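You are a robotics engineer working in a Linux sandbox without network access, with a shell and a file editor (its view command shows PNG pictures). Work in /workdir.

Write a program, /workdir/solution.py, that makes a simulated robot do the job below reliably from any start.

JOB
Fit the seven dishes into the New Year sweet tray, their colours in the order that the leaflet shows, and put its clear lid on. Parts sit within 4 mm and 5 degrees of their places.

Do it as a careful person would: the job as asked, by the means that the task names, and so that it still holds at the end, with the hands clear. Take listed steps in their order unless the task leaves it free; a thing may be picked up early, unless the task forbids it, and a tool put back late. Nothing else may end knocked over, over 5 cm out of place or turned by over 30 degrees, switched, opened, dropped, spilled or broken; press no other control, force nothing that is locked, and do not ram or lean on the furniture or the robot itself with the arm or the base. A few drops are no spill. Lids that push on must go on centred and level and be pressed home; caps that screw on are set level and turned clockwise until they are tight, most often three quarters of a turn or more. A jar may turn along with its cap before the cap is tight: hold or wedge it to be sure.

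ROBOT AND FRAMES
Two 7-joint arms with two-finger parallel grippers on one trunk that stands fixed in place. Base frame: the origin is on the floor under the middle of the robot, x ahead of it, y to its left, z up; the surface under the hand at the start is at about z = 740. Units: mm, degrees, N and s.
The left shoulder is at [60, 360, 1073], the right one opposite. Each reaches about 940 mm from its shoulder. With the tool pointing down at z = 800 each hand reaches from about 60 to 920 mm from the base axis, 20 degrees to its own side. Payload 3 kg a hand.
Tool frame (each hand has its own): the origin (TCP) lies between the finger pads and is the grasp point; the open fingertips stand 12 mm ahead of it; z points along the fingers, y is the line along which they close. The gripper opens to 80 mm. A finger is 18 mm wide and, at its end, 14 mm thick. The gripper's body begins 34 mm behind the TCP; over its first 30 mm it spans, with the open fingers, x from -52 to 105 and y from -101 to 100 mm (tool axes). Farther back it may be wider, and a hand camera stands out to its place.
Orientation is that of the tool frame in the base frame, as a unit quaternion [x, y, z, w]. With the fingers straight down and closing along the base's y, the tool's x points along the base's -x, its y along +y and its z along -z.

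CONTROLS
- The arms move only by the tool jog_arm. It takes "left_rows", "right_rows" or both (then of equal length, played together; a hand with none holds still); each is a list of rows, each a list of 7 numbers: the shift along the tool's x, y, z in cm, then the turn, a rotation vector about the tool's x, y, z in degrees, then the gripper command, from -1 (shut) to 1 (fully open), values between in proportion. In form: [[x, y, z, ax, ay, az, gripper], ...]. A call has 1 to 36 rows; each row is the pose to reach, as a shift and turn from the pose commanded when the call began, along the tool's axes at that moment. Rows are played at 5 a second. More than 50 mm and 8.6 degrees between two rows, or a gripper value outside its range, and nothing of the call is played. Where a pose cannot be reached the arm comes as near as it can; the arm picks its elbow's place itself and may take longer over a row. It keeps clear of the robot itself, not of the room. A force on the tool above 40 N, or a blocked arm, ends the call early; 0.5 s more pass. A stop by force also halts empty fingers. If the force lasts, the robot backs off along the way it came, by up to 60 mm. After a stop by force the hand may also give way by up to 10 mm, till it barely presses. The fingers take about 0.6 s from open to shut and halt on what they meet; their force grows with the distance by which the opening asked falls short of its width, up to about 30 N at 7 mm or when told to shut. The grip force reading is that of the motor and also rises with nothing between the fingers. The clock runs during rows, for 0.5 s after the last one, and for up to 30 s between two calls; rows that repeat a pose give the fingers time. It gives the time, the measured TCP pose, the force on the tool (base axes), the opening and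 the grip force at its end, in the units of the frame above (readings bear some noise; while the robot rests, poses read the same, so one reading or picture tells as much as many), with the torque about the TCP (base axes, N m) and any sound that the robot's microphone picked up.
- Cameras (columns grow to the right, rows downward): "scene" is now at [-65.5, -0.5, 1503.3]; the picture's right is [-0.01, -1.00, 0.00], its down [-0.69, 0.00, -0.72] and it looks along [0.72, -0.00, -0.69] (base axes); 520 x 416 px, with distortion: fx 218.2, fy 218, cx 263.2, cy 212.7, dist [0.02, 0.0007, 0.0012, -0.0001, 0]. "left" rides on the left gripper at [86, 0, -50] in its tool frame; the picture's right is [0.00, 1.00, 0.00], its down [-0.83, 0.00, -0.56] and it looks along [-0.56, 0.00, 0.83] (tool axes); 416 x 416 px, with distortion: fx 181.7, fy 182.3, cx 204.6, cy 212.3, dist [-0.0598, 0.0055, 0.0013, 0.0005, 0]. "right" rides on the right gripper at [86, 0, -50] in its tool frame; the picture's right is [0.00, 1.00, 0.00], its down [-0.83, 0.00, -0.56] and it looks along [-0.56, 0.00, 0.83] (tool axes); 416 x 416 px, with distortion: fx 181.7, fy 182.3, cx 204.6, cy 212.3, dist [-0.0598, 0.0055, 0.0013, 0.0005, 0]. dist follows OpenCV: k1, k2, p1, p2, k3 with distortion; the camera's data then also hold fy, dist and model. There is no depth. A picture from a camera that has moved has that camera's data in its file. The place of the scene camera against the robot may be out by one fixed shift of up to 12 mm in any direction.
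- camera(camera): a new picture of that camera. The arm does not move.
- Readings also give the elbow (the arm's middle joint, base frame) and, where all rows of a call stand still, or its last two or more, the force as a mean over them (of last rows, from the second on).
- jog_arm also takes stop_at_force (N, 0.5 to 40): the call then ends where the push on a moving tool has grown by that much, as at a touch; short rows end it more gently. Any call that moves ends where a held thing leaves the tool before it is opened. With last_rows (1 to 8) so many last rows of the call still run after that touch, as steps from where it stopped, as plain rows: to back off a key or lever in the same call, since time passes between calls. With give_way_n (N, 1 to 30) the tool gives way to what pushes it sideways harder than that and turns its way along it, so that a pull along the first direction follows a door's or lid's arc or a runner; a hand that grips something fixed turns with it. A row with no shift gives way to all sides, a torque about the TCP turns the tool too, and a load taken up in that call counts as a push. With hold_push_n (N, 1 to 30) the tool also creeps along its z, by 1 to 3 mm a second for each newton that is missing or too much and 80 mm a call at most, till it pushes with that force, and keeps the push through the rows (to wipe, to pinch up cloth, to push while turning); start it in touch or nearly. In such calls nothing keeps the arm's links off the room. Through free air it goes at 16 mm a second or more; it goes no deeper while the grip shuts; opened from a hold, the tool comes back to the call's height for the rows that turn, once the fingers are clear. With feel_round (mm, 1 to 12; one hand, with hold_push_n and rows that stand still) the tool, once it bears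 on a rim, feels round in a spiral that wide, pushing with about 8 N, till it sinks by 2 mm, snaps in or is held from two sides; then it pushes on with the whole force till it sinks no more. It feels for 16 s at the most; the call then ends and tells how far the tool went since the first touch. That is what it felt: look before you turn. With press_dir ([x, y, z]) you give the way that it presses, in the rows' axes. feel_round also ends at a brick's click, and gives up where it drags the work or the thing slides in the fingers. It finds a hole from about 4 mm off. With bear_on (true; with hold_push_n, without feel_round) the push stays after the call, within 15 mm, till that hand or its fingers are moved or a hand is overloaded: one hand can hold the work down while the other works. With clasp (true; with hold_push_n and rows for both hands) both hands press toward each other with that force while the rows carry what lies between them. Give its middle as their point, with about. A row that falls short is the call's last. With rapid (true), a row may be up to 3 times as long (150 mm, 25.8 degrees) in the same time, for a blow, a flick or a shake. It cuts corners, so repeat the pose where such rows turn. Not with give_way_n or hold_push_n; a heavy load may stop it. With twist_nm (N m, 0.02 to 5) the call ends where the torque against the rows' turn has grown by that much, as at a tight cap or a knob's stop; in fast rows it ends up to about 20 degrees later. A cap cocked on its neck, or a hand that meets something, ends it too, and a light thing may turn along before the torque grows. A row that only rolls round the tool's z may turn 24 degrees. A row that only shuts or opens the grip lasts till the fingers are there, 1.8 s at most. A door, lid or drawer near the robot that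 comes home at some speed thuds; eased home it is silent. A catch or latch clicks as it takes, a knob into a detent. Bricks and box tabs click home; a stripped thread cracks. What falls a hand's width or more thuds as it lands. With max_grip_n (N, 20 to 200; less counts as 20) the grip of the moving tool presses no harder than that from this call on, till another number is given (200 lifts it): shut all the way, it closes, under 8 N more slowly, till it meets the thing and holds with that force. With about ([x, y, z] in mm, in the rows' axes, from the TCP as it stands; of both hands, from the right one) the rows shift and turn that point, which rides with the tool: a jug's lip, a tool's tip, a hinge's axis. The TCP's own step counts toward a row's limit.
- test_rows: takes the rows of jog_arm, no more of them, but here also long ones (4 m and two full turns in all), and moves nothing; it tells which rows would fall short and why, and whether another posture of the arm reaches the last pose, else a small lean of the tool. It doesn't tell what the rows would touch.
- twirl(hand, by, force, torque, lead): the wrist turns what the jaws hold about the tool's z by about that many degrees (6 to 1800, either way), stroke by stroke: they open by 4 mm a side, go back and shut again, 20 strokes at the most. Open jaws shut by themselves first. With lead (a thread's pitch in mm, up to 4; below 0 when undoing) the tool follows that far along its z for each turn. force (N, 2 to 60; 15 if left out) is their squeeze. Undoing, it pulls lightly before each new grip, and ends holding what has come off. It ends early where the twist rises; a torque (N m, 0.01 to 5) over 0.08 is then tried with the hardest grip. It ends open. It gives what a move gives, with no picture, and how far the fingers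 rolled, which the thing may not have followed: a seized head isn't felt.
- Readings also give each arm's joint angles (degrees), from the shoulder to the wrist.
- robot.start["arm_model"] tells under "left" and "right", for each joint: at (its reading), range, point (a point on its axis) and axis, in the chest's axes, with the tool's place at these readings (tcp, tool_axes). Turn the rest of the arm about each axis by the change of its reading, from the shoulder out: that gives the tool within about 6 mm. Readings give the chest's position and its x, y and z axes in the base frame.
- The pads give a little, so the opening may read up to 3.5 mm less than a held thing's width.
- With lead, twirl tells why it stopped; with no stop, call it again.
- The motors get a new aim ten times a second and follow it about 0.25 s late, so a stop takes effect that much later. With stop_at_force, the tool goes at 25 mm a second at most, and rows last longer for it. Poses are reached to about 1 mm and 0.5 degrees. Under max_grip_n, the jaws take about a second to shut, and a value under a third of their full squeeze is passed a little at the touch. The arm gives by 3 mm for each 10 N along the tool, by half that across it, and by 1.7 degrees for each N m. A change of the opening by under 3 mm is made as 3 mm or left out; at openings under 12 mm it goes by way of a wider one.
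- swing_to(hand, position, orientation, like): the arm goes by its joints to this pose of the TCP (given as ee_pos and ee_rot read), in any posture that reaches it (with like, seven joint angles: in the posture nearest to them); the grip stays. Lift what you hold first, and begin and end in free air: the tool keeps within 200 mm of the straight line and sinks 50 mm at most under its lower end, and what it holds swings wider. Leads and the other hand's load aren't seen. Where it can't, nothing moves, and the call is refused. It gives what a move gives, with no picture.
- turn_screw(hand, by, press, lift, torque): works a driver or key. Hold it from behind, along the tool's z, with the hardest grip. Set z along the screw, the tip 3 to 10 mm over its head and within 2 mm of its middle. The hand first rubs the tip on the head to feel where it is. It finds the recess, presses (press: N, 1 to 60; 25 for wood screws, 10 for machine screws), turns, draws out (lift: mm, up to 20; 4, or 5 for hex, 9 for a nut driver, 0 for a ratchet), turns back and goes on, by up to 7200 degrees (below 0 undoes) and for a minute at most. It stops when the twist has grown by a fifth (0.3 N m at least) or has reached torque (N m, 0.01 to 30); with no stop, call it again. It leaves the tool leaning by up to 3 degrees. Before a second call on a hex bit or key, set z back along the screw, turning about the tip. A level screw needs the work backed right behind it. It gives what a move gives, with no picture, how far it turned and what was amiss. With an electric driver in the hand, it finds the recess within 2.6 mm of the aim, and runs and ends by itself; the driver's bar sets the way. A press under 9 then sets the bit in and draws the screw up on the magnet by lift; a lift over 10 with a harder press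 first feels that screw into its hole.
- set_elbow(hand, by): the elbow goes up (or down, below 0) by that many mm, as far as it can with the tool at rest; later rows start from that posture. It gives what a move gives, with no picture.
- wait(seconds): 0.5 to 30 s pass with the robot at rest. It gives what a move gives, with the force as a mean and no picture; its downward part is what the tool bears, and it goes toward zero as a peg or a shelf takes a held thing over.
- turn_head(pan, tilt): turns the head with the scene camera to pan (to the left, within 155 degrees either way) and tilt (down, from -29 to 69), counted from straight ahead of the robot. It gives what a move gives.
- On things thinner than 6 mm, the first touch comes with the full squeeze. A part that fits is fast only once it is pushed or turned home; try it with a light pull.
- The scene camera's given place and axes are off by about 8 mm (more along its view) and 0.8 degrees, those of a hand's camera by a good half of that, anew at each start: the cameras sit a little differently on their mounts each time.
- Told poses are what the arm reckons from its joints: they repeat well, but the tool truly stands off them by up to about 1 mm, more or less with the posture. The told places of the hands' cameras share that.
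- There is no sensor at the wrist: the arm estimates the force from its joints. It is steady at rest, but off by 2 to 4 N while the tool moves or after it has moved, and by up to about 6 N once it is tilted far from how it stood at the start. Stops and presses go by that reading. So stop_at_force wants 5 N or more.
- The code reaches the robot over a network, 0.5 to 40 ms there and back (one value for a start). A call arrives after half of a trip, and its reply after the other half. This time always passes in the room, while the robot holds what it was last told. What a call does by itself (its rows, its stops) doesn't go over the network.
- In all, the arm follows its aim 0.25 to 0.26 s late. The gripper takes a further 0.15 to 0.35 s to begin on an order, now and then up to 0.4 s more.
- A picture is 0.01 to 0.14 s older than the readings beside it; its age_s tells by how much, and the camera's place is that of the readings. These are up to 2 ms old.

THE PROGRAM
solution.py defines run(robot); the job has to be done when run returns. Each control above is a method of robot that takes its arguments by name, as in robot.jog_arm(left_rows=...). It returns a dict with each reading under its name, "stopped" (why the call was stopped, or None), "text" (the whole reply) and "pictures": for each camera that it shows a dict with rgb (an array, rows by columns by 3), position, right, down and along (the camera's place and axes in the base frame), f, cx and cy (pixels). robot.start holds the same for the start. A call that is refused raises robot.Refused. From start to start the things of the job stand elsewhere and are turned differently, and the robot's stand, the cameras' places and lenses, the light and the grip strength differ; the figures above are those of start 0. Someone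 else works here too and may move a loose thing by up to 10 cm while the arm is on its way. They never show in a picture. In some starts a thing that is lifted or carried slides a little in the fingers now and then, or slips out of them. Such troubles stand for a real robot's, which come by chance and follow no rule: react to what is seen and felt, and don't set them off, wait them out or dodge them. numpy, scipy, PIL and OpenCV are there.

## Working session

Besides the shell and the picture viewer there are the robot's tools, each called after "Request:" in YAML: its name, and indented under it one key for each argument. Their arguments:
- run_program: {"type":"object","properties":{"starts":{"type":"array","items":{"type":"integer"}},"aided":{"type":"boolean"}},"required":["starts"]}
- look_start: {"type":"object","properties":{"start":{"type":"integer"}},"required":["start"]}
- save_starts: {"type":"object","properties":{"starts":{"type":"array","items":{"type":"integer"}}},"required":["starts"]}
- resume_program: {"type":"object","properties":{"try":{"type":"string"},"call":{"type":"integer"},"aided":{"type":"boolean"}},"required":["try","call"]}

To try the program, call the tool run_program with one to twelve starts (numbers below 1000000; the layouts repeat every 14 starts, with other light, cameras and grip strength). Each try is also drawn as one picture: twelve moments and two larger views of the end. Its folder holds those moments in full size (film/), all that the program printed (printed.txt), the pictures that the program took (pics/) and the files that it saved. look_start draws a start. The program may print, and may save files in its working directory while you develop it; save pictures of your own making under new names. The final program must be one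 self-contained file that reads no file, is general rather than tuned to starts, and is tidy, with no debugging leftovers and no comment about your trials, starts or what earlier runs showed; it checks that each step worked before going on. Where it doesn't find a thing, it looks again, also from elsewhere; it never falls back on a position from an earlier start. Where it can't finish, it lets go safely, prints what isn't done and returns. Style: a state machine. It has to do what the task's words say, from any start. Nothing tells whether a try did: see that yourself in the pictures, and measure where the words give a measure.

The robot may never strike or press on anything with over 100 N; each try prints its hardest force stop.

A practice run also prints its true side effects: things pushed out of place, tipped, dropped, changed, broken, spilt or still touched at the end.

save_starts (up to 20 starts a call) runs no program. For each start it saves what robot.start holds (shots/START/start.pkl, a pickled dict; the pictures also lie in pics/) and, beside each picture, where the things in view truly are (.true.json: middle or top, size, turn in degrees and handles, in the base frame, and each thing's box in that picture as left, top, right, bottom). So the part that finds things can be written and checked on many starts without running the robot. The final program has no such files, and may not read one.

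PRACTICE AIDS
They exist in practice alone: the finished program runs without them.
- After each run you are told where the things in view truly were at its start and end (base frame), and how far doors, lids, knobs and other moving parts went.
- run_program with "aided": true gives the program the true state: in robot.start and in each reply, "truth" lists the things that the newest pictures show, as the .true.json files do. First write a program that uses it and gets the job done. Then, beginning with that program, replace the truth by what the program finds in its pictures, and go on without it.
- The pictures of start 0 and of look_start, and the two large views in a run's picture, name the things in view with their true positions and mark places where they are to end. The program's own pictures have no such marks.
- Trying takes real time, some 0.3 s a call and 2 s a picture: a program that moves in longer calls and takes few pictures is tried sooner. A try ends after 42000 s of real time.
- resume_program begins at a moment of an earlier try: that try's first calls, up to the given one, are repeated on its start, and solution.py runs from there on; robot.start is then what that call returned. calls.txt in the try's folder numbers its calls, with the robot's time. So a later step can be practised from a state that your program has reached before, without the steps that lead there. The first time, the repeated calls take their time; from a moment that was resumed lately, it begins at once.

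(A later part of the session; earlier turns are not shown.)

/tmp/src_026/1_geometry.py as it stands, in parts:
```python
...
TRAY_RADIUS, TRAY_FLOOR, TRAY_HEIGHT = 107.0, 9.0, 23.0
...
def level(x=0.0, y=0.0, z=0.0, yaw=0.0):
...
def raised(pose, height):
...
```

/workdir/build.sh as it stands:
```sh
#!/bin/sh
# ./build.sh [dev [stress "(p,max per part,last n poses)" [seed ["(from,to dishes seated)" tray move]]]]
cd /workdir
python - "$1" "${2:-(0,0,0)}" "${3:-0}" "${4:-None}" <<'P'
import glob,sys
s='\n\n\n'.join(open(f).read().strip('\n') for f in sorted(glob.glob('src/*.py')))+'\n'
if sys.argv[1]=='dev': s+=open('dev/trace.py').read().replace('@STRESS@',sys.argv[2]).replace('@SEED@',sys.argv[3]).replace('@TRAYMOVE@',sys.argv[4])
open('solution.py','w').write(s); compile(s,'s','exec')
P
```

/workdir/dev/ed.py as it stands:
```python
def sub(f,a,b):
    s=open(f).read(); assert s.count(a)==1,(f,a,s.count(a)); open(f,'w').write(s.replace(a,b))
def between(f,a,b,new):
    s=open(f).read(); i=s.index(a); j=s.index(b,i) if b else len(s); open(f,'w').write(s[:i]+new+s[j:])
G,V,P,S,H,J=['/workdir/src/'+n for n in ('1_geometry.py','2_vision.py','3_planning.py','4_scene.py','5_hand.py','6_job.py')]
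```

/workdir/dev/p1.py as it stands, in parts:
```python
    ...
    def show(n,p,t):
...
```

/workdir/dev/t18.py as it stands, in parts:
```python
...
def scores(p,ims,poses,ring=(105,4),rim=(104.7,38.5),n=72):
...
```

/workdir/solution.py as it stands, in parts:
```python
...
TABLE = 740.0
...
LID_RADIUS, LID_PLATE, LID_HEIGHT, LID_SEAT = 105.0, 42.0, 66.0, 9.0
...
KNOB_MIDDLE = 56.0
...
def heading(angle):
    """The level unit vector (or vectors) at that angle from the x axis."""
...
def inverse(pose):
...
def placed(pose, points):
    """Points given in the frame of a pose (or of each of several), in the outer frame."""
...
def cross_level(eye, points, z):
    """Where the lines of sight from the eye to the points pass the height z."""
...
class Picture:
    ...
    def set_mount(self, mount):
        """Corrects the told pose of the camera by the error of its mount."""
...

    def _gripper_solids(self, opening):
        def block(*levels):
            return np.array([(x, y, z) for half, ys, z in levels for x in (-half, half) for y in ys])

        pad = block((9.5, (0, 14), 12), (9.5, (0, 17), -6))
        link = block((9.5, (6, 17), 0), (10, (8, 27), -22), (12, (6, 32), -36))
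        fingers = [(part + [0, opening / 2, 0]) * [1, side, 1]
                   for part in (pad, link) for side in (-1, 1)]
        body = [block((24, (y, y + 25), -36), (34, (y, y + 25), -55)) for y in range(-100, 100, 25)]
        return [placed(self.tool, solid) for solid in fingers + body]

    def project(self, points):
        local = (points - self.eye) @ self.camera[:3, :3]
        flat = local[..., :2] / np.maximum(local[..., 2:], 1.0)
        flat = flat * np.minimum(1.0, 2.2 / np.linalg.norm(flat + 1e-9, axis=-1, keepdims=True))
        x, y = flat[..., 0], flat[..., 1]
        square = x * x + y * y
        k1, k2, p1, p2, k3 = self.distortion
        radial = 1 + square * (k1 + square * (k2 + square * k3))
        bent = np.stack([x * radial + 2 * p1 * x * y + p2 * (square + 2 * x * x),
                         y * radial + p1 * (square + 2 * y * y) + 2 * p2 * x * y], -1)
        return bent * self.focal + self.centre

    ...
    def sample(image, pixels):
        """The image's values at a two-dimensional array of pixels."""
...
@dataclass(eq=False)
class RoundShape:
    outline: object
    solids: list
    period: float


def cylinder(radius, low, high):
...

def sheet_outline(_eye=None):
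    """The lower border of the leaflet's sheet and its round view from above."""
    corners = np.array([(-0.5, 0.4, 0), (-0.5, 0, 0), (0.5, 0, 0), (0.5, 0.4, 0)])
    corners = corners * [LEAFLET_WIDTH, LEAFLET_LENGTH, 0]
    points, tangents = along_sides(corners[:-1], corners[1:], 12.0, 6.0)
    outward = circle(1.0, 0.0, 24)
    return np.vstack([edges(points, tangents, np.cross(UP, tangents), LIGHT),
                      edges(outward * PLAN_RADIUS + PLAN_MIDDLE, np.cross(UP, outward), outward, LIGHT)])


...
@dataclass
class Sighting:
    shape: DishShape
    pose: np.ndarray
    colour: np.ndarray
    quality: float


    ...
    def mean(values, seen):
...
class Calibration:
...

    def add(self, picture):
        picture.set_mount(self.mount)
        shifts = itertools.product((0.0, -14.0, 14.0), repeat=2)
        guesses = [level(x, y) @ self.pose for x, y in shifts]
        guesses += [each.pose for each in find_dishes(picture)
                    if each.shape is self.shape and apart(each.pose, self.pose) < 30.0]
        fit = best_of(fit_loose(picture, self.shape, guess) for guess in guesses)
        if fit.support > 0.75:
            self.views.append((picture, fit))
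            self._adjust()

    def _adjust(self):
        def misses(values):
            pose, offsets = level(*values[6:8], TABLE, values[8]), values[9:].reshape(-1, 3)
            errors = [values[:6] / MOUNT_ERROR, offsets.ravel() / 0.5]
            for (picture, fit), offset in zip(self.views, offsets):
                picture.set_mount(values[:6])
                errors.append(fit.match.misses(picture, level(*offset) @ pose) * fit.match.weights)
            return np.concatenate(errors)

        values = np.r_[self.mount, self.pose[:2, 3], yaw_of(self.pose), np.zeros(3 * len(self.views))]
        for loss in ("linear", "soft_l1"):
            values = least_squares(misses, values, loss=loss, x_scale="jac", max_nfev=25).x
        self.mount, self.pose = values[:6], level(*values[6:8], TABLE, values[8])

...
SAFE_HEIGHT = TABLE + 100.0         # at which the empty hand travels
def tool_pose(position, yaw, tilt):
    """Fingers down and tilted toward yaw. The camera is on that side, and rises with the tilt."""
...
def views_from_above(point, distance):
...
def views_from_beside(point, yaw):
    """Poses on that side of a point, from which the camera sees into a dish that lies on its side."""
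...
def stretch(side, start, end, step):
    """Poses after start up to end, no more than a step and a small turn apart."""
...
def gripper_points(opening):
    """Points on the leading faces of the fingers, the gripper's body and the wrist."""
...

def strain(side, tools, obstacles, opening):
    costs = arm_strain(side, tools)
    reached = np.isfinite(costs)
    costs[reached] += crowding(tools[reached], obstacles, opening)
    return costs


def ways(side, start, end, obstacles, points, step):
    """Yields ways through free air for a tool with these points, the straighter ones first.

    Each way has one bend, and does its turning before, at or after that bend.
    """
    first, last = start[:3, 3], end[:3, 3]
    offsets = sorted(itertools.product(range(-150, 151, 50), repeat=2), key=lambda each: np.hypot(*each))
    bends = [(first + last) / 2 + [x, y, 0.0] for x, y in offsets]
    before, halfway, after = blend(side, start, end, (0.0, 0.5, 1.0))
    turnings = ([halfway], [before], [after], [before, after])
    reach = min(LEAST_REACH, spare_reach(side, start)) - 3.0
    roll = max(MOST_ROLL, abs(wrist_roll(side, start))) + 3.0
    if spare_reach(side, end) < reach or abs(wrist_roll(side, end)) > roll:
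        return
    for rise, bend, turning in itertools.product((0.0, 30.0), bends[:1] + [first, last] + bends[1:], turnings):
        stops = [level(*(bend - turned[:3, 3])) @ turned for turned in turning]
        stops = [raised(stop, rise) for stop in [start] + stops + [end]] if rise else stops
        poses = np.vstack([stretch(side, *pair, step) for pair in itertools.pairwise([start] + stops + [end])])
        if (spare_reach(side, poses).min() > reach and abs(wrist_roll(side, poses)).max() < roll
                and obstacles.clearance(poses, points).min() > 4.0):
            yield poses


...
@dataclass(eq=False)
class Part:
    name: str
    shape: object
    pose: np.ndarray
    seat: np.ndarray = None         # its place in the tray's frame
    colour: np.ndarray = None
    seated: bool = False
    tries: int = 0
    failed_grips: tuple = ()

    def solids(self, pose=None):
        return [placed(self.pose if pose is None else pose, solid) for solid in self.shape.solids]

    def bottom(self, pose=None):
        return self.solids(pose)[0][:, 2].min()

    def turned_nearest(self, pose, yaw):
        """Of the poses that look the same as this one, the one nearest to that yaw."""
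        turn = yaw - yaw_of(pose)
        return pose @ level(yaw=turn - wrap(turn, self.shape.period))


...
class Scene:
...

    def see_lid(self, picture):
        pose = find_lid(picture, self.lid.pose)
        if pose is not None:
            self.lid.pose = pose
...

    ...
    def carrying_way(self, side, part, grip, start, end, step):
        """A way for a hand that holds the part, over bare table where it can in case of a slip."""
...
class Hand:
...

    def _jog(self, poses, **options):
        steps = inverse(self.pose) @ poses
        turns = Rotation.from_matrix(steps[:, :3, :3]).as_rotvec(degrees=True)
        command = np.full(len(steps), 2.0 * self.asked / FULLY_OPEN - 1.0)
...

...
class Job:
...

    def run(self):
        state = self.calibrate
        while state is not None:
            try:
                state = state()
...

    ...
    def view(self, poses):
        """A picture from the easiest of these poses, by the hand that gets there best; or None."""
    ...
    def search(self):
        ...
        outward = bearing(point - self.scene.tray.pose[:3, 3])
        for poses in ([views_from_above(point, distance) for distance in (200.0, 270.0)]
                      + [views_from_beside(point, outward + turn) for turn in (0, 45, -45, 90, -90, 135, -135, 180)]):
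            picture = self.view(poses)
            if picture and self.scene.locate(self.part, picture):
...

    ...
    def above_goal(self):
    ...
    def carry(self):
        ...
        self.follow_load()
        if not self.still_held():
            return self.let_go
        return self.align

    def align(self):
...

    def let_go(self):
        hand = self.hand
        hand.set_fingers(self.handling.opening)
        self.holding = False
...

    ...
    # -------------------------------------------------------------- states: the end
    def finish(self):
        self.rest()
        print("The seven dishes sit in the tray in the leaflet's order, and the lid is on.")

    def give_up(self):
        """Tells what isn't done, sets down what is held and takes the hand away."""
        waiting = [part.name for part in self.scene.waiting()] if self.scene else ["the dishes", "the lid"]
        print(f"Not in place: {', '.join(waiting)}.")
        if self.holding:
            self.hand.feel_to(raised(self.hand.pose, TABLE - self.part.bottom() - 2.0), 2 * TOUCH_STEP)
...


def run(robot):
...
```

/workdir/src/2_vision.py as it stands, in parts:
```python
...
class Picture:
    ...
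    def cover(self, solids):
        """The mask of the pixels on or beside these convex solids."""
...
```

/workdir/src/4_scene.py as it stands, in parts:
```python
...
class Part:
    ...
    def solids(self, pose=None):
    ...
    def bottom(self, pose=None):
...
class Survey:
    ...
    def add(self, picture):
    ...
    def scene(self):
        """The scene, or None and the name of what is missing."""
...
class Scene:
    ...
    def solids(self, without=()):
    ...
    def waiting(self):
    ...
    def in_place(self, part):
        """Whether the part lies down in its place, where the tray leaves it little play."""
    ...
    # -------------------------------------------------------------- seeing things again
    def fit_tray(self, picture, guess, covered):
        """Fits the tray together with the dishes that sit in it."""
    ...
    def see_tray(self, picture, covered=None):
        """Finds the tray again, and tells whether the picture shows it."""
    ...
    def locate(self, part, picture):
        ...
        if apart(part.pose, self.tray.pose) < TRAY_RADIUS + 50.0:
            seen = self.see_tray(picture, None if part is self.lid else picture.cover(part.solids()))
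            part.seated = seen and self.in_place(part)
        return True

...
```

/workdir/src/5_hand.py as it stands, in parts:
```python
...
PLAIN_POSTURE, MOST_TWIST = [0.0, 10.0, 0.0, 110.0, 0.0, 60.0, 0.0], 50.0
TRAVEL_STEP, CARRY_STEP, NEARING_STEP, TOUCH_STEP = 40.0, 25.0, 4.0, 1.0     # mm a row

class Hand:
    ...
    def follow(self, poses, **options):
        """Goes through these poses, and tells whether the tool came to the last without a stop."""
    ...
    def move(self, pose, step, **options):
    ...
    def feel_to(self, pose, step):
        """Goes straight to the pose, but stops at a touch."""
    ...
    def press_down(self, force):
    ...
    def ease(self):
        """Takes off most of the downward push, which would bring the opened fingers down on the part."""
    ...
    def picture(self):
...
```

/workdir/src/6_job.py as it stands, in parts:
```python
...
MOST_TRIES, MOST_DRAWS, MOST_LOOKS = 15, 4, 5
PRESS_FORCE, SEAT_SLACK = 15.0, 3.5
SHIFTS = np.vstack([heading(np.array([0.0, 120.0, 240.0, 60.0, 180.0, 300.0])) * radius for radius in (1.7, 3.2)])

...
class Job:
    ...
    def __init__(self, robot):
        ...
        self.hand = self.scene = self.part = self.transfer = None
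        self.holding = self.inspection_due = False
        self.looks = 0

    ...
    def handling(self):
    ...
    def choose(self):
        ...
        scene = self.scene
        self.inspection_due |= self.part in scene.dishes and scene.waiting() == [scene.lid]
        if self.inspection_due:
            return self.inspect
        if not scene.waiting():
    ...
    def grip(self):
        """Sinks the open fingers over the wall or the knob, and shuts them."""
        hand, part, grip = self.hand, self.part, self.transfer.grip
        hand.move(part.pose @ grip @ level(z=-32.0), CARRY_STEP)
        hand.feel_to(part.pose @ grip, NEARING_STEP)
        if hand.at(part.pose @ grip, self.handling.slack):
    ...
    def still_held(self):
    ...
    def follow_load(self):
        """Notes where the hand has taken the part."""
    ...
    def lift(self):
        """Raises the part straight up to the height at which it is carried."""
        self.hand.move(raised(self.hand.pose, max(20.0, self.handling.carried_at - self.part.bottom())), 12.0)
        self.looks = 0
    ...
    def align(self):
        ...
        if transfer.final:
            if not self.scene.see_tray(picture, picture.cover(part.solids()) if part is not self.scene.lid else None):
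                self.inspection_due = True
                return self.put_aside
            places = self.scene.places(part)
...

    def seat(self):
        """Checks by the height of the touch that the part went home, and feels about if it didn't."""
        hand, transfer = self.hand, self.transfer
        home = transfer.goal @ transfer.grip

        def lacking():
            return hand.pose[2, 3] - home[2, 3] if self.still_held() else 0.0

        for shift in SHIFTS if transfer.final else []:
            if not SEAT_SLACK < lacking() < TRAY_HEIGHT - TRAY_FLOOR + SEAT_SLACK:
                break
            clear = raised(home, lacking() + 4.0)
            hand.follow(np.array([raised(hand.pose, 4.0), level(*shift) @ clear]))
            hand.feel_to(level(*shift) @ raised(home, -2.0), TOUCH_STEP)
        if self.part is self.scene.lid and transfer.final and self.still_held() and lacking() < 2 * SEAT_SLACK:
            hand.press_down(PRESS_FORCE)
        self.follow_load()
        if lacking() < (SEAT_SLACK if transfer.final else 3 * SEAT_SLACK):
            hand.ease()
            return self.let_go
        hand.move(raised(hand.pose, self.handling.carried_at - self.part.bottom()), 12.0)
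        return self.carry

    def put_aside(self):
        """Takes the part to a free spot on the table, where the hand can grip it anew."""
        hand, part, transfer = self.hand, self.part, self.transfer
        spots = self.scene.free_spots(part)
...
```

```bash
cd /workdir/dev && python - <<'E'
import glob,re,numpy as np
np.set_printoptions(suppress=True,linewidth=200,precision=1)
D=[];Ld=[];multi=[]
for f in sorted(glob.glob('../runs/0[12][0-9]*/trace.txt')):
    if int(f.split('/')[2][:3])<19: continue
    L=open(f).read().split('\n'); part=final=None; touches=[]
    for i,l in enumerate(L):
        m=re.match(r'#\d+ choose>approach (the .*?) (left|right) (final|STAGE)',l)
        if m: part,final=m[1],m[3]=='final'
        if 'put_aside' in l: final=False
        if 'align>lower' in l: touches=[]
        m=re.match(r' +#\d+ jog \d+ \[[^,]*, [^,]*, ([\d.]*)\].*changed by',l)
        if m: touches.append(float(m[1]))
        m=re.match(r'#(\d+) seat>(\w+) \(\S+ \S+ (\S+)',l)
        if m and final:
            nxt=next((x for x in L[i+1:i+5] if 'check>' in x),'')
            z=float(m[3])-749
            (Ld if part=='the lid' else D).append((z,'SEATED' in nxt,m[2]))
            if len(touches)>1 and part!='the lid': multi.append((f.split('/')[2],m[1],(np.array(touches)-touches[-1]+z)[:8],'SEATED' in nxt))
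for n,X in(('dish',D),('lid',Ld)):
    z=np.array([x[0] for x in X if x[1]]); print(n,len(z),np.percentile(z,[0,5,50,95,100]),'not seated',[(round(x[0],1),x[2]) for x in X if not x[1]])
for m in multi: print(*m)
E
```

```text
dish 200 [-2.2 -1.   0.6  2.1 18.2] not seated [(0.9, 'let_go'), (1.1, 'let_go'), (9.3, 'carry'), (4.4, 'carry'), (9.6, 'carry'), (9.7, 'carry'), (0.2, 'let_go'), (0.1, 'let_go'), (0.4, 'let_go'), (3.2, 'let_go'), (0.0, 'let_go'), (-0.2, 'let_go'), (-0.4, 'let_go'), (1.7, 'let_go'), (-0.2, 'let_go'), (-0.2, 'let_go'), (0.0, 'let_go'), (-0.2, 'let_go'), (7.6, 'carry'), (8.1, 'carry'), (8.3, 'carry')]
lid 25 [-2.9 -2.7 -1.2  0.3  1.8] not seated [(-3.6, 'let_go'), (0.6, 'let_go'), (-3.2, 'let_go'), (22.2, 'carry')]
020_start30 70 [-0.6  3.4  1.2] True
023_start50 114 [-2.7 -0.9] True
025_start10 229 [ 9.  10.7  7.7  9.2  8.3  6.2  9.4 11.4] False
025_start10 269 [ 9.5 11.2  7.9  9.3 10.1  8.  11.2 10.5] False
025_start10 299 [ 8.7 11.6  4.3  4.4  4.2  4.2  4.2  7.9] False
025_start10 331 [ 9.6 10.1  6.7  9.6  8.5  6.4  9.5 10.1] False
025_start10 377 [ 9.9 11.2  8.5  9.5  9.6  7.9 10.9 11.1] False
025_start10 398 [ 9.3 10.2  6.3  8.8  9.2  4.7  9.   9.5] True
025_start10 437 [ 9.1 11.   7.   7.9 11.   0.2] False
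025_start10 470 [ 5.1  5.9  1.6  5.3  5.4 -1.6  4.2  6. ] False
025_start10 517 [10.7 11.3  9.6 10.  10.7  6.8 10.1 10.7] False
025_start10 550 [10.8 10.6  9.1  9.1 12.7  4.1  4.8  4.5] False
025_start10 583 [6.8 7.5 4.2 6.7 6.7 1.5 6.2 7.3] False
025_start10 616 [ 4.1  4.8  3.7  0.8  4.5 -0.2  3.5  4.7] False
025_start10 647 [-0.4 -0.5 -1.8 -0.7 -0.8 -6.4 -1.8 -0.4] False
025_start10 696 [11.3 11.5 10.7  6.7 10.6  6.6 10.5 11.5] False
025_start10 729 [10.4 10.6  7.1 10.2 10.3  4.1  9.2 10.5] False
025_start10 754 [10.9 10.7  6.7 10.7 10.5 -0.2] False
025_start10 791 [ 1.5  1.5 -1.9  0.9  1.3 -3.5  1.3  1.7] False
025_start10 816 [-0.3 -0.2 -4.1 -0.7 -0.2] False
025_start4 230 [-3.2  0.4] True
025_start4 272 [5.5 8.6 2.1] True
026_start6 173 [7.4 9.1 6.2 0. ] True
026_start6 286 [4.8 8.9 0.8] True
028_start1 102 [4.1 7.8 3.9 4.1 3.8 4.2 5.4 9.4] False
028_start1 132 [4.5 7.7 4.5 4.6 5.3 4.8 4.5 8.5] False
028_start1 162 [4.7 7.9 4.5 4.8 4.7 4.8 4.6 4.9] False
028_start1 230 [-2.6 -0.6] True
028_start1 294 [-1.8  0.4 -0.1] True
```

```bash
cd /workdir/dev && python - <<'E'
from ed import *
sub(J,'PRESS_FORCE, SEAT_SLACK = 15.0, 3.5\n','''PRESS_FORCE = 15.0
DISH_SLACK, LID_SLACK, TABLE_SLACK = 5.3, 3.5, 10.0     # by how much a part that is down may touch early
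''')
sub(J,'''        self.holding = self.inspection_due = False
''','''        self.holding = self.tray_lost = self.inspected = False
''')
sub(J,'''        self.inspection_due = False
        return self.choose''','''        self.tray_lost, self.inspected = False, True
        return self.choose''')
sub(J,'''        self.inspection_due |= self.part in scene.dishes and scene.waiting() == [scene.lid]
        if self.inspection_due:
''','''        if self.tray_lost or (scene.waiting() == [scene.lid] and not self.inspected):
''')
sub(J,'''        hand, part, grip = self.hand, self.part, self.transfer.grip
''','''        hand, part, grip = self.hand, self.part, self.transfer.grip
        self.inspected &= part is self.scene.lid
''')
sub(J,'''            if not self.scene.see_tray(picture, picture.cover(part.solids()) if part is not self.scene.lid else None):
                self.inspection_due = True
''','''            if not self.scene.see_tray(picture, self.scene.hidden_by(part, picture)):
                self.tray_lost = True
''')
sub(S,'''            seen = self.see_tray(picture, None if part is self.lid else picture.cover(part.solids()))
            part.seated = seen and self.in_place(part)
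''','''            part.seated = self.see_tray(picture, self.hidden_by(part, picture)) and self.in_place(part)
''')
sub(S,'''    def fit_tray(self, picture, guess, covered):''','''    def hidden_by(self, part, picture):
        """The mask of what a dish hides in a picture. The lid is clear, and hides nothing."""
        return None if part is self.lid else picture.cover(part.solids())

    def fit_tray(self, picture, guess, covered):''')
between(J,'    def seat(self):','    def put_aside(self):','''    def seat(self):
        """Checks by the height of the touch that the part went home, and feels about if it didn't."""
        hand, transfer = self.hand, self.transfer
        home = transfer.goal @ transfer.grip
        closing = transfer.final and self.part is self.scene.lid
        slack = LID_SLACK if closing else DISH_SLACK if transfer.final else TABLE_SLACK

        def lacking():
            return hand.pose[2, 3] - home[2, 3] if self.still_held() else 0.0

        for shift in SHIFTS if transfer.final else []:
            if not slack < lacking() < TRAY_HEIGHT - TRAY_FLOOR + slack:
                break
            clear = raised(home, lacking() + 4.0)
            hand.follow(np.array([raised(hand.pose, 4.0), level(*shift) @ clear]))
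            hand.feel_to(level(*shift) @ raised(home, -2.0), TOUCH_STEP)
        if closing and self.still_held() and lacking() < 2 * slack:
            hand.press_down(PRESS_FORCE)
        self.follow_load()
        if lacking() < slack:
            hand.ease()
            return self.let_go
        hand.move(raised(hand.pose, self.handling.carried_at - self.part.bottom()), LIFT_STEP)
        return self.carry

''')
sub(J,'self.handling.carried_at - self.part.bottom())), 12.0)','self.handling.carried_at - self.part.bottom())), LIFT_STEP)')
sub(H,'TRAVEL_STEP, CARRY_STEP, NEARING_STEP, TOUCH_STEP = 40.0, 25.0, 4.0, 1.0     # mm a row','TRAVEL_STEP, CARRY_STEP, LIFT_STEP, NEARING_STEP, TOUCH_STEP = 40.0, 25.0, 12.0, 4.0, 1.0     # mm a row')
E
cd /workdir; awk 'length>110{print FILENAME":"FNR": "length": "$0}' src/*.py; python -m pyflakes --version; python -m pycodestyle --version; python - <<'E'
import ast,glob,re,collections
src='\n'.join(open(f).read() for f in sorted(glob.glob('/workdir/src/*.py')))
T=ast.parse(src); names=set()
for n in ast.walk(T):
    if isinstance(n,(ast.FunctionDef,ast.ClassDef)):
        names.add(n.name)
    if isinstance(n,ast.Name) and isinstance(n.ctx,ast.Store): names.add(n.id)
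    if isinstance(n,ast.Attribute) and isinstance(n.ctx,ast.Store): names.add(n.attr)
    if isinstance(n,ast.arg): names.add(n.arg)
print('once:',[n for n in sorted(names) if len(re.findall(r'\b'+n+r'\b',src))<2])
print('nodoc:',[n.name for n in ast.walk(T) if isinstance(n,(ast.FunctionDef,ast.ClassDef)) and not ast.get_docstring(n) and n.end_lineno-n.lineno>3])
for f in ast.walk(T):
    if isinstance(f,ast.FunctionDef):
        st={n.id for n in ast.walk(f) if isinstance(n,ast.Name) and isinstance(n.ctx,ast.Store)}|{a.arg for a in f.args.args}
        ld={n.id for n in ast.walk(f) if isinstance(n,ast.Name) and isinstance(n.ctx,ast.Load)}
        u=st-ld-{'_','self'}
        if u: print('unused in',f.name,u)
E
```

```text
src/2_vision.py:221: 113: LID = RoundShape(knob_outline, [cylinder(LID_RADIUS, 0, LID_PLATE), cylinder(20.0, LID_PLATE, LID_HEIGHT)], 30.0)
src/2_vision.py:476: 112:         scores = np.array([picture.sample(lines, picture.project(rims + middle)).mean(1) for middle in middles])
src/2_vision.py:477: 119:         return [level(*middles[scores[:, turn].argmax()]) @ turns[turn] for turn in np.argsort(-scores.max(0))[:count]]
src/2_vision.py:556: 114:     knobs = [cross_level(picture.eye, sight, TABLE + KNOB_MIDDLE + rise)[0] for rise in np.arange(0.0, 33.0, 1.5)]
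src/3_planning.py:40: 111:     return np.array([level(*point[:2], yaw=yaw + swing) @ tool_pose((60.0, 0.0, SAFE_HEIGHT + 15.0), 0.0, tilt)
src/3_planning.py:145: 111:     for rise, bend, turning in itertools.product((0.0, 30.0), bends[:1] + [first, last] + bends[1:], turnings):
src/3_planning.py:148: 111:         poses = np.vstack([stretch(side, *pair, step) for pair in itertools.pairwise([start] + stops + [end])])
src/4_scene.py:179: 113:         """The dish that is meant by such a sighting, by its colour, its shape and the line of sight; or None."""
src/4_scene.py:244: 115:         points = np.vstack([gripper_points(0.0), placed(inverse(grip), np.vstack([load, load * [0.5, 0.5, 1.0]]))])
src/4_scene.py:253: 114:         return min(itertools.islice(ways(side, start, end, obstacles, points, step), 150), key=risk, default=None)
src/6_job.py:16: 114: SHIFTS = np.vstack([heading(np.array([0.0, 120.0, 240.0, 60.0, 180.0, 300.0])) * radius for radius in (1.7, 3.2)])
src/6_job.py:124: 118:                       + [views_from_beside(point, outward + turn) for turn in (0, 45, -45, 90, -90, 135, -135, 180)]):
src/6_job.py:220: 115:         self.hand.move(raised(self.hand.pose, max(20.0, self.handling.carried_at - self.part.bottom())), LIFT_STEP)
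src/6_job.py:233: 115:             way = self.scene.carrying_way(hand.side, part, transfer.grip, hand.pose, self.above_goal(), CARRY_STEP)
once: ['_eye']
nodoc: ['Sighting', 'strain', 'Part', '__init__', '_gripper_solids', 'project', '__init__', '__init__', 'add', '_adjust', '__init__', 'add', '__init__', 'see_lid', '__init__', '_read', '_jog', '__init__', 'run', 'let_go', 'misses', 'credible', 'risk']
unused in sheet_outline {'_eye'}
python3.13: No module named pyflakes
python3.13: No module named pycodestyle
```

```bash
cd /workdir/dev && python - <<'E'
from ed import *
sub(V,'''LID = RoundShape(knob_outline, [cylinder(LID_RADIUS, 0, LID_PLATE), cylinder(20.0, LID_PLATE, LID_HEIGHT)], 30.0)''',
'''LID = RoundShape(knob_outline,
                 [cylinder(LID_RADIUS, 0, LID_PLATE), cylinder(20.0, LID_PLATE, LID_HEIGHT)], 30.0)''')
sub(V,'''        scores = np.array([picture.sample(lines, picture.project(rims + middle)).mean(1) for middle in middles])
        return [level(*middles[scores[:, turn].argmax()]) @ turns[turn] for turn in np.argsort(-scores.max(0))[:count]]
''','''        scores = np.array([picture.sample(lines, picture.project(rims + middle)).mean(1)
                           for middle in middles])
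        return [level(*middles[scores[:, turn].argmax()]) @ turns[turn]
                for turn in np.argsort(-scores.max(0))[:count]]
''')
sub(V,'''    knobs = [cross_level(picture.eye, sight, TABLE + KNOB_MIDDLE + rise)[0] for rise in np.arange(0.0, 33.0, 1.5)]
''','''    knobs = [cross_level(picture.eye, sight, TABLE + KNOB_MIDDLE + rise)[0]
             for rise in np.arange(0.0, 33.0, 1.5)]
''')
sub(V,'def sheet_outline(_eye=None):','def sheet_outline(_eye):')
sub(V,'''class Sighting:
''','''class Sighting:
    """A dish as one picture shows it."""
''')
sub(V,'''class RoundShape:
''','''class RoundShape:
    """The tray or the lid: its outline, the convex solids that hold it, and the turn that repeats it."""
''')
sub(V,'''    def _gripper_solids(self, opening):
''','''    def _gripper_solids(self, opening):
        """Convex solids about the parts of the gripper that stand in the camera's view."""
''')
sub(V,'''    def project(self, points):
''','''    def project(self, points):
        """The pixels at which these points show."""
''')
sub(V,'''    def add(self, picture):
        picture.set_mount(self.mount)
''','''    def add(self, picture):
        """Takes in one more view, if it shows the dish clearly."""
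        picture.set_mount(self.mount)
''')
sub(V,'''    def _adjust(self):
''','''    def _adjust(self):
        """Solves for the mount and the dish's pose, allowing for the arm's own small error in each view."""
''')
sub(P,'''    return np.array([level(*point[:2], yaw=yaw + swing) @ tool_pose((60.0, 0.0, SAFE_HEIGHT + 15.0), 0.0, tilt)
''','''    aside = (60.0, 0.0, SAFE_HEIGHT + 15.0)
    return np.array([level(*point[:2], yaw=yaw + swing) @ tool_pose(aside, 0.0, tilt)
''')
sub(P,'''    bends = [(first + last) / 2 + [x, y, 0.0] for x, y in offsets]
''','''    bends = [(first + last) / 2 + [x, y, 0.0] for x, y in offsets]
    bends[1:1] = first, last
''')
sub(P,'itertools.product((0.0, 30.0), bends[:1] + [first, last] + bends[1:], turnings)','itertools.product((0.0, 30.0), bends, turnings)')
sub(P,'''        poses = np.vstack([stretch(side, *pair, step) for pair in itertools.pairwise([start] + stops + [end])])
''','''        poses = np.vstack([stretch(side, *pair, step) for pair in itertools.pairwise([start, *stops, end])])
''')
sub(P,'for stop in [start] + stops + [end]]','for stop in (start, *stops, end)]')
sub(P,'''def strain(side, tools, obstacles, opening):
''','''def strain(side, tools, obstacles, opening):
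    """How awkward and how crowded these poses are; infinite for those that can't be taken."""
''')
sub(S,'''class Part:
''','''class Part:
    """A dish, the tray or the lid, as it was last seen."""
''')
sub(S,'''"""The dish that is meant by such a sighting, by its colour, its shape and the line of sight; or None."""''','''"""Which dish such a sighting is, by its colour, its shape and the line of sight; or None."""''')
sub(S,'''        points = np.vstack([gripper_points(0.0), placed(inverse(grip), np.vstack([load, load * [0.5, 0.5, 1.0]]))])
''','''        held = placed(inverse(grip), np.vstack([load, load * [0.5, 0.5, 1.0]]))
        points = np.vstack([gripper_points(0.0), held])
''')
sub(S,'''        return min(itertools.islice(ways(side, start, end, obstacles, points, step), 150), key=risk, default=None)
''','''        choices = itertools.islice(ways(side, start, end, obstacles, points, step), 150)
        return min(choices, key=risk, default=None)
''')
sub(S,'''    def see_lid(self, picture):
''','''    def see_lid(self, picture):
        """Finds the lid again, and tells whether the picture shows it."""
''')
sub(J,'''SHIFTS = np.vstack([heading(np.array([0.0, 120.0, 240.0, 60.0, 180.0, 300.0])) * radius for radius in (1.7, 3.2)])
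''','''SHIFTS = [radius * heading(angle) for radius in (1.7, 3.2) for angle in (0, 120, 240, 60, 180, 300)]
''')
sub(J,'''        for poses in ([views_from_above(point, distance) for distance in (200.0, 270.0)]
                      + [views_from_beside(point, outward + turn) for turn in (0, 45, -45, 90, -90, 135, -135, 180)]):
''','''        above = [views_from_above(point, distance) for distance in (200.0, 270.0)]
        beside = [views_from_beside(point, outward + turn) for turn in (0, 45, -45, 90, -90, 135, -135, 180)]
        for poses in above + beside:
''')
sub(J,'''        self.hand.move(raised(self.hand.pose, max(20.0, self.handling.carried_at - self.part.bottom())), LIFT_STEP)
''','''        rise = max(20.0, self.handling.carried_at - self.part.bottom())
        self.hand.move(raised(self.hand.pose, rise), LIFT_STEP)
''')
sub(J,'''            way = self.scene.carrying_way(hand.side, part, transfer.grip, hand.pose, self.above_goal(), CARRY_STEP)
''','''            way = self.scene.carrying_way(hand.side, part, transfer.grip, hand.pose, self.above_goal(),
                                          CARRY_STEP)
''')
sub(J,'''        if not self.still_held():
            return self.let_go
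        return self.align
''','''        return self.align if self.still_held() else self.let_go
''')
sub(J,'''    def let_go(self):
''','''    def let_go(self):
        """Opens the fingers and rises to where the camera has the part in view."""
''')
sub(J,'''    def finish(self):
''','''    def finish(self):
        """Takes the hand away from the closed tray."""
''')
sub(J,'''    def run(self):
        state = self.calibrate
''','''    def run(self):
        """Steps through the states. Any trouble leads to give_up."""
        state = self.calibrate
''')
sub(J,'''        print(f"Not in place: {', '.join(waiting)}.")
''','''        print(f"Not in place: {', '.join(waiting) or 'the hands'}.")
''')
sub(H,'''    def _jog(self, poses, **options):
''','''    def _jog(self, poses, **options):
        """Plays these poses in one call, and tells whether it ran without a stop."""
''')
E
cd /workdir; awk 'length>110{print FILENAME":"FNR": "length": "$0}' src/*.py; ./build.sh && wc solution.py && grep -n -i "start [0-9]\|trial\|earlier run\|debug\|open(\|pickle\|truth" solution.py; cp -r src /tmp/src_029; cp solution.py /tmp/final_029.py; sed -n '/^class Job/,$p' solution.py | sed -n '95,200p'
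```

```text
 1808 10104 87533 solution.py
455:        def misses(trial):
456:            return match.misses(picture, frame @ screw(trial) @ local) - widening @ trial[6:]
        raise Failure(f"can't find {missing}")

    def search(self):
        """Looks for the part where it was last seen, from above and from all sides, and then everywhere."""
        self.hand.set_fingers(FULLY_OPEN)
        point = self.part.pose[:3, 3] + UP * DISH_HEIGHT
        outward = bearing(point - self.scene.tray.pose[:3, 3])
        above = [views_from_above(point, distance) for distance in (200.0, 270.0)]
        beside = [views_from_beside(point, outward + turn) for turn in (0, 45, -45, 90, -90, 135, -135, 180)]
        for poses in above + beside:
            picture = self.view(poses)
            if picture and self.scene.locate(self.part, picture):
                return self.choose
        for side, pose in sorted(VIEWPOINTS, key=lambda each: each[0] != self.hand.side):
            self.use(side)
            if self.travel(pose, FULLY_OPEN) and self.scene.locate(self.part, self.hand.picture()):
                return self.choose
        raise Failure(f"can't find {self.part.name}")

    def inspect(self):
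        """Looks at the tray from above, and at the place and the colour of each dish in it."""
        scene, self.part = self.scene, self.scene.tray
        picture = self.view(views_from_above(scene.tray.pose[:3, 3] + UP * DISH_HEIGHT, 180.0))
        if not picture or not scene.locate(scene.tray, picture):
            self.count_try()
            return self.search
        for dish in scene.seated_dishes():
            scene.locate(dish, picture)
        self.tray_lost, self.inspected = False, True
        return self.choose

    # -------------------------------------------------------------- states: taking a part
    def choose(self):
        """Plans the next move, in the order of the leaflet's steps."""
        scene = self.scene
        if self.tray_lost or (scene.waiting() == [scene.lid] and not self.inspected):
            return self.inspect
        if not scene.waiting():
            return self.finish
        parts = [dish for dish in scene.dishes if not dish.seated] or [scene.lid]
        for part in [scene.tray] * (scene.tray.tries < MOST_DRAWS) + parts:
            transfer = scene.plan_draw() if part is scene.tray else scene.plan_move(part)
            if transfer is not None:
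                self.part, self.transfer = part, transfer
                self.count_try()
                self.use(transfer.side)
                return self.approach
        self.part = parts[0]
        self.count_try()
        return self.search

    def count_try(self):
        self.part.tries += 1
        if self.part.tries > MOST_TRIES:
            raise Failure(f"{MOST_TRIES} tries with {self.part.name} came to nothing")

    def approach(self):
        """Looks at the part from just above the grip."""
        part, handling, expected = self.part, self.handling, self.part.pose
        if not self.travel(raised(expected @ self.transfer.grip, LOOK_HEIGHT), handling.opening):
            part.failed_grips += (self.transfer.grip,)
            self.rest()
            return self.choose
        if handling.in_sight and not self.scene.locate(part, self.hand.picture()):
            part.failed_grips += (self.transfer.grip,)
            return self.search
        tool = (part.pose @ self.transfer.grip)[None]
        possible = np.isfinite(strain(self.hand.side, tool, self.scene.obstacles(part), handling.opening)[0])
        unmoved = apart(part.pose, expected) < 12.0 and turn_between(part.pose, expected) < 8.0
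        return self.grip if possible and unmoved and not part.seated else self.choose

    def grip(self):
        """Sinks the open fingers over the wall or the knob, and shuts them."""
        hand, part, grip = self.hand, self.part, self.transfer.grip
        self.inspected &= part is self.scene.lid
        hand.move(part.pose @ grip @ level(z=-32.0), CARRY_STEP)
        hand.feel_to(part.pose @ grip, NEARING_STEP)
        if hand.at(part.pose @ grip, self.handling.slack):
            hand.set_fingers(0.0)
            self.holding = self.still_held()
        if not self.holding:
            part.failed_grips += (grip,)
            return self.let_go
        return self.draw if part is self.scene.tray else self.lift

    def still_held(self):
        least, most = self.handling.widths
        return least < self.hand.opening < most

    def follow_load(self):
        """Notes where the hand has taken the part."""
        pose = self.hand.pose @ inverse(self.transfer.grip)
        if self.part is self.scene.tray:
            self.scene.move_tray(pose)
        else:
            self.part.pose = pose

    def draw(self):
        """Slides the tray over the table."""
        self.hand.move(self.transfer.goal @ self.transfer.grip, NEARING_STEP / 2, stop_at_force=20.0)
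        self.follow_load()
        return self.let_go

    def lift(self):
        """Raises the part straight up to the height at which it is carried."""
        rise = max(20.0, self.handling.carried_at - self.part.bottom())
```

```bash
cd /workdir && sed -i 's/def misses(trial):/def misses(offsets):/; s/frame @ screw(trial) @ local) - widening @ trial\[6:\]/frame @ screw(offsets) @ local) - widening @ offsets[6:]/' src/2_vision.py && ./build.sh dev; grep -c trial solution.py
```

```text
0
```

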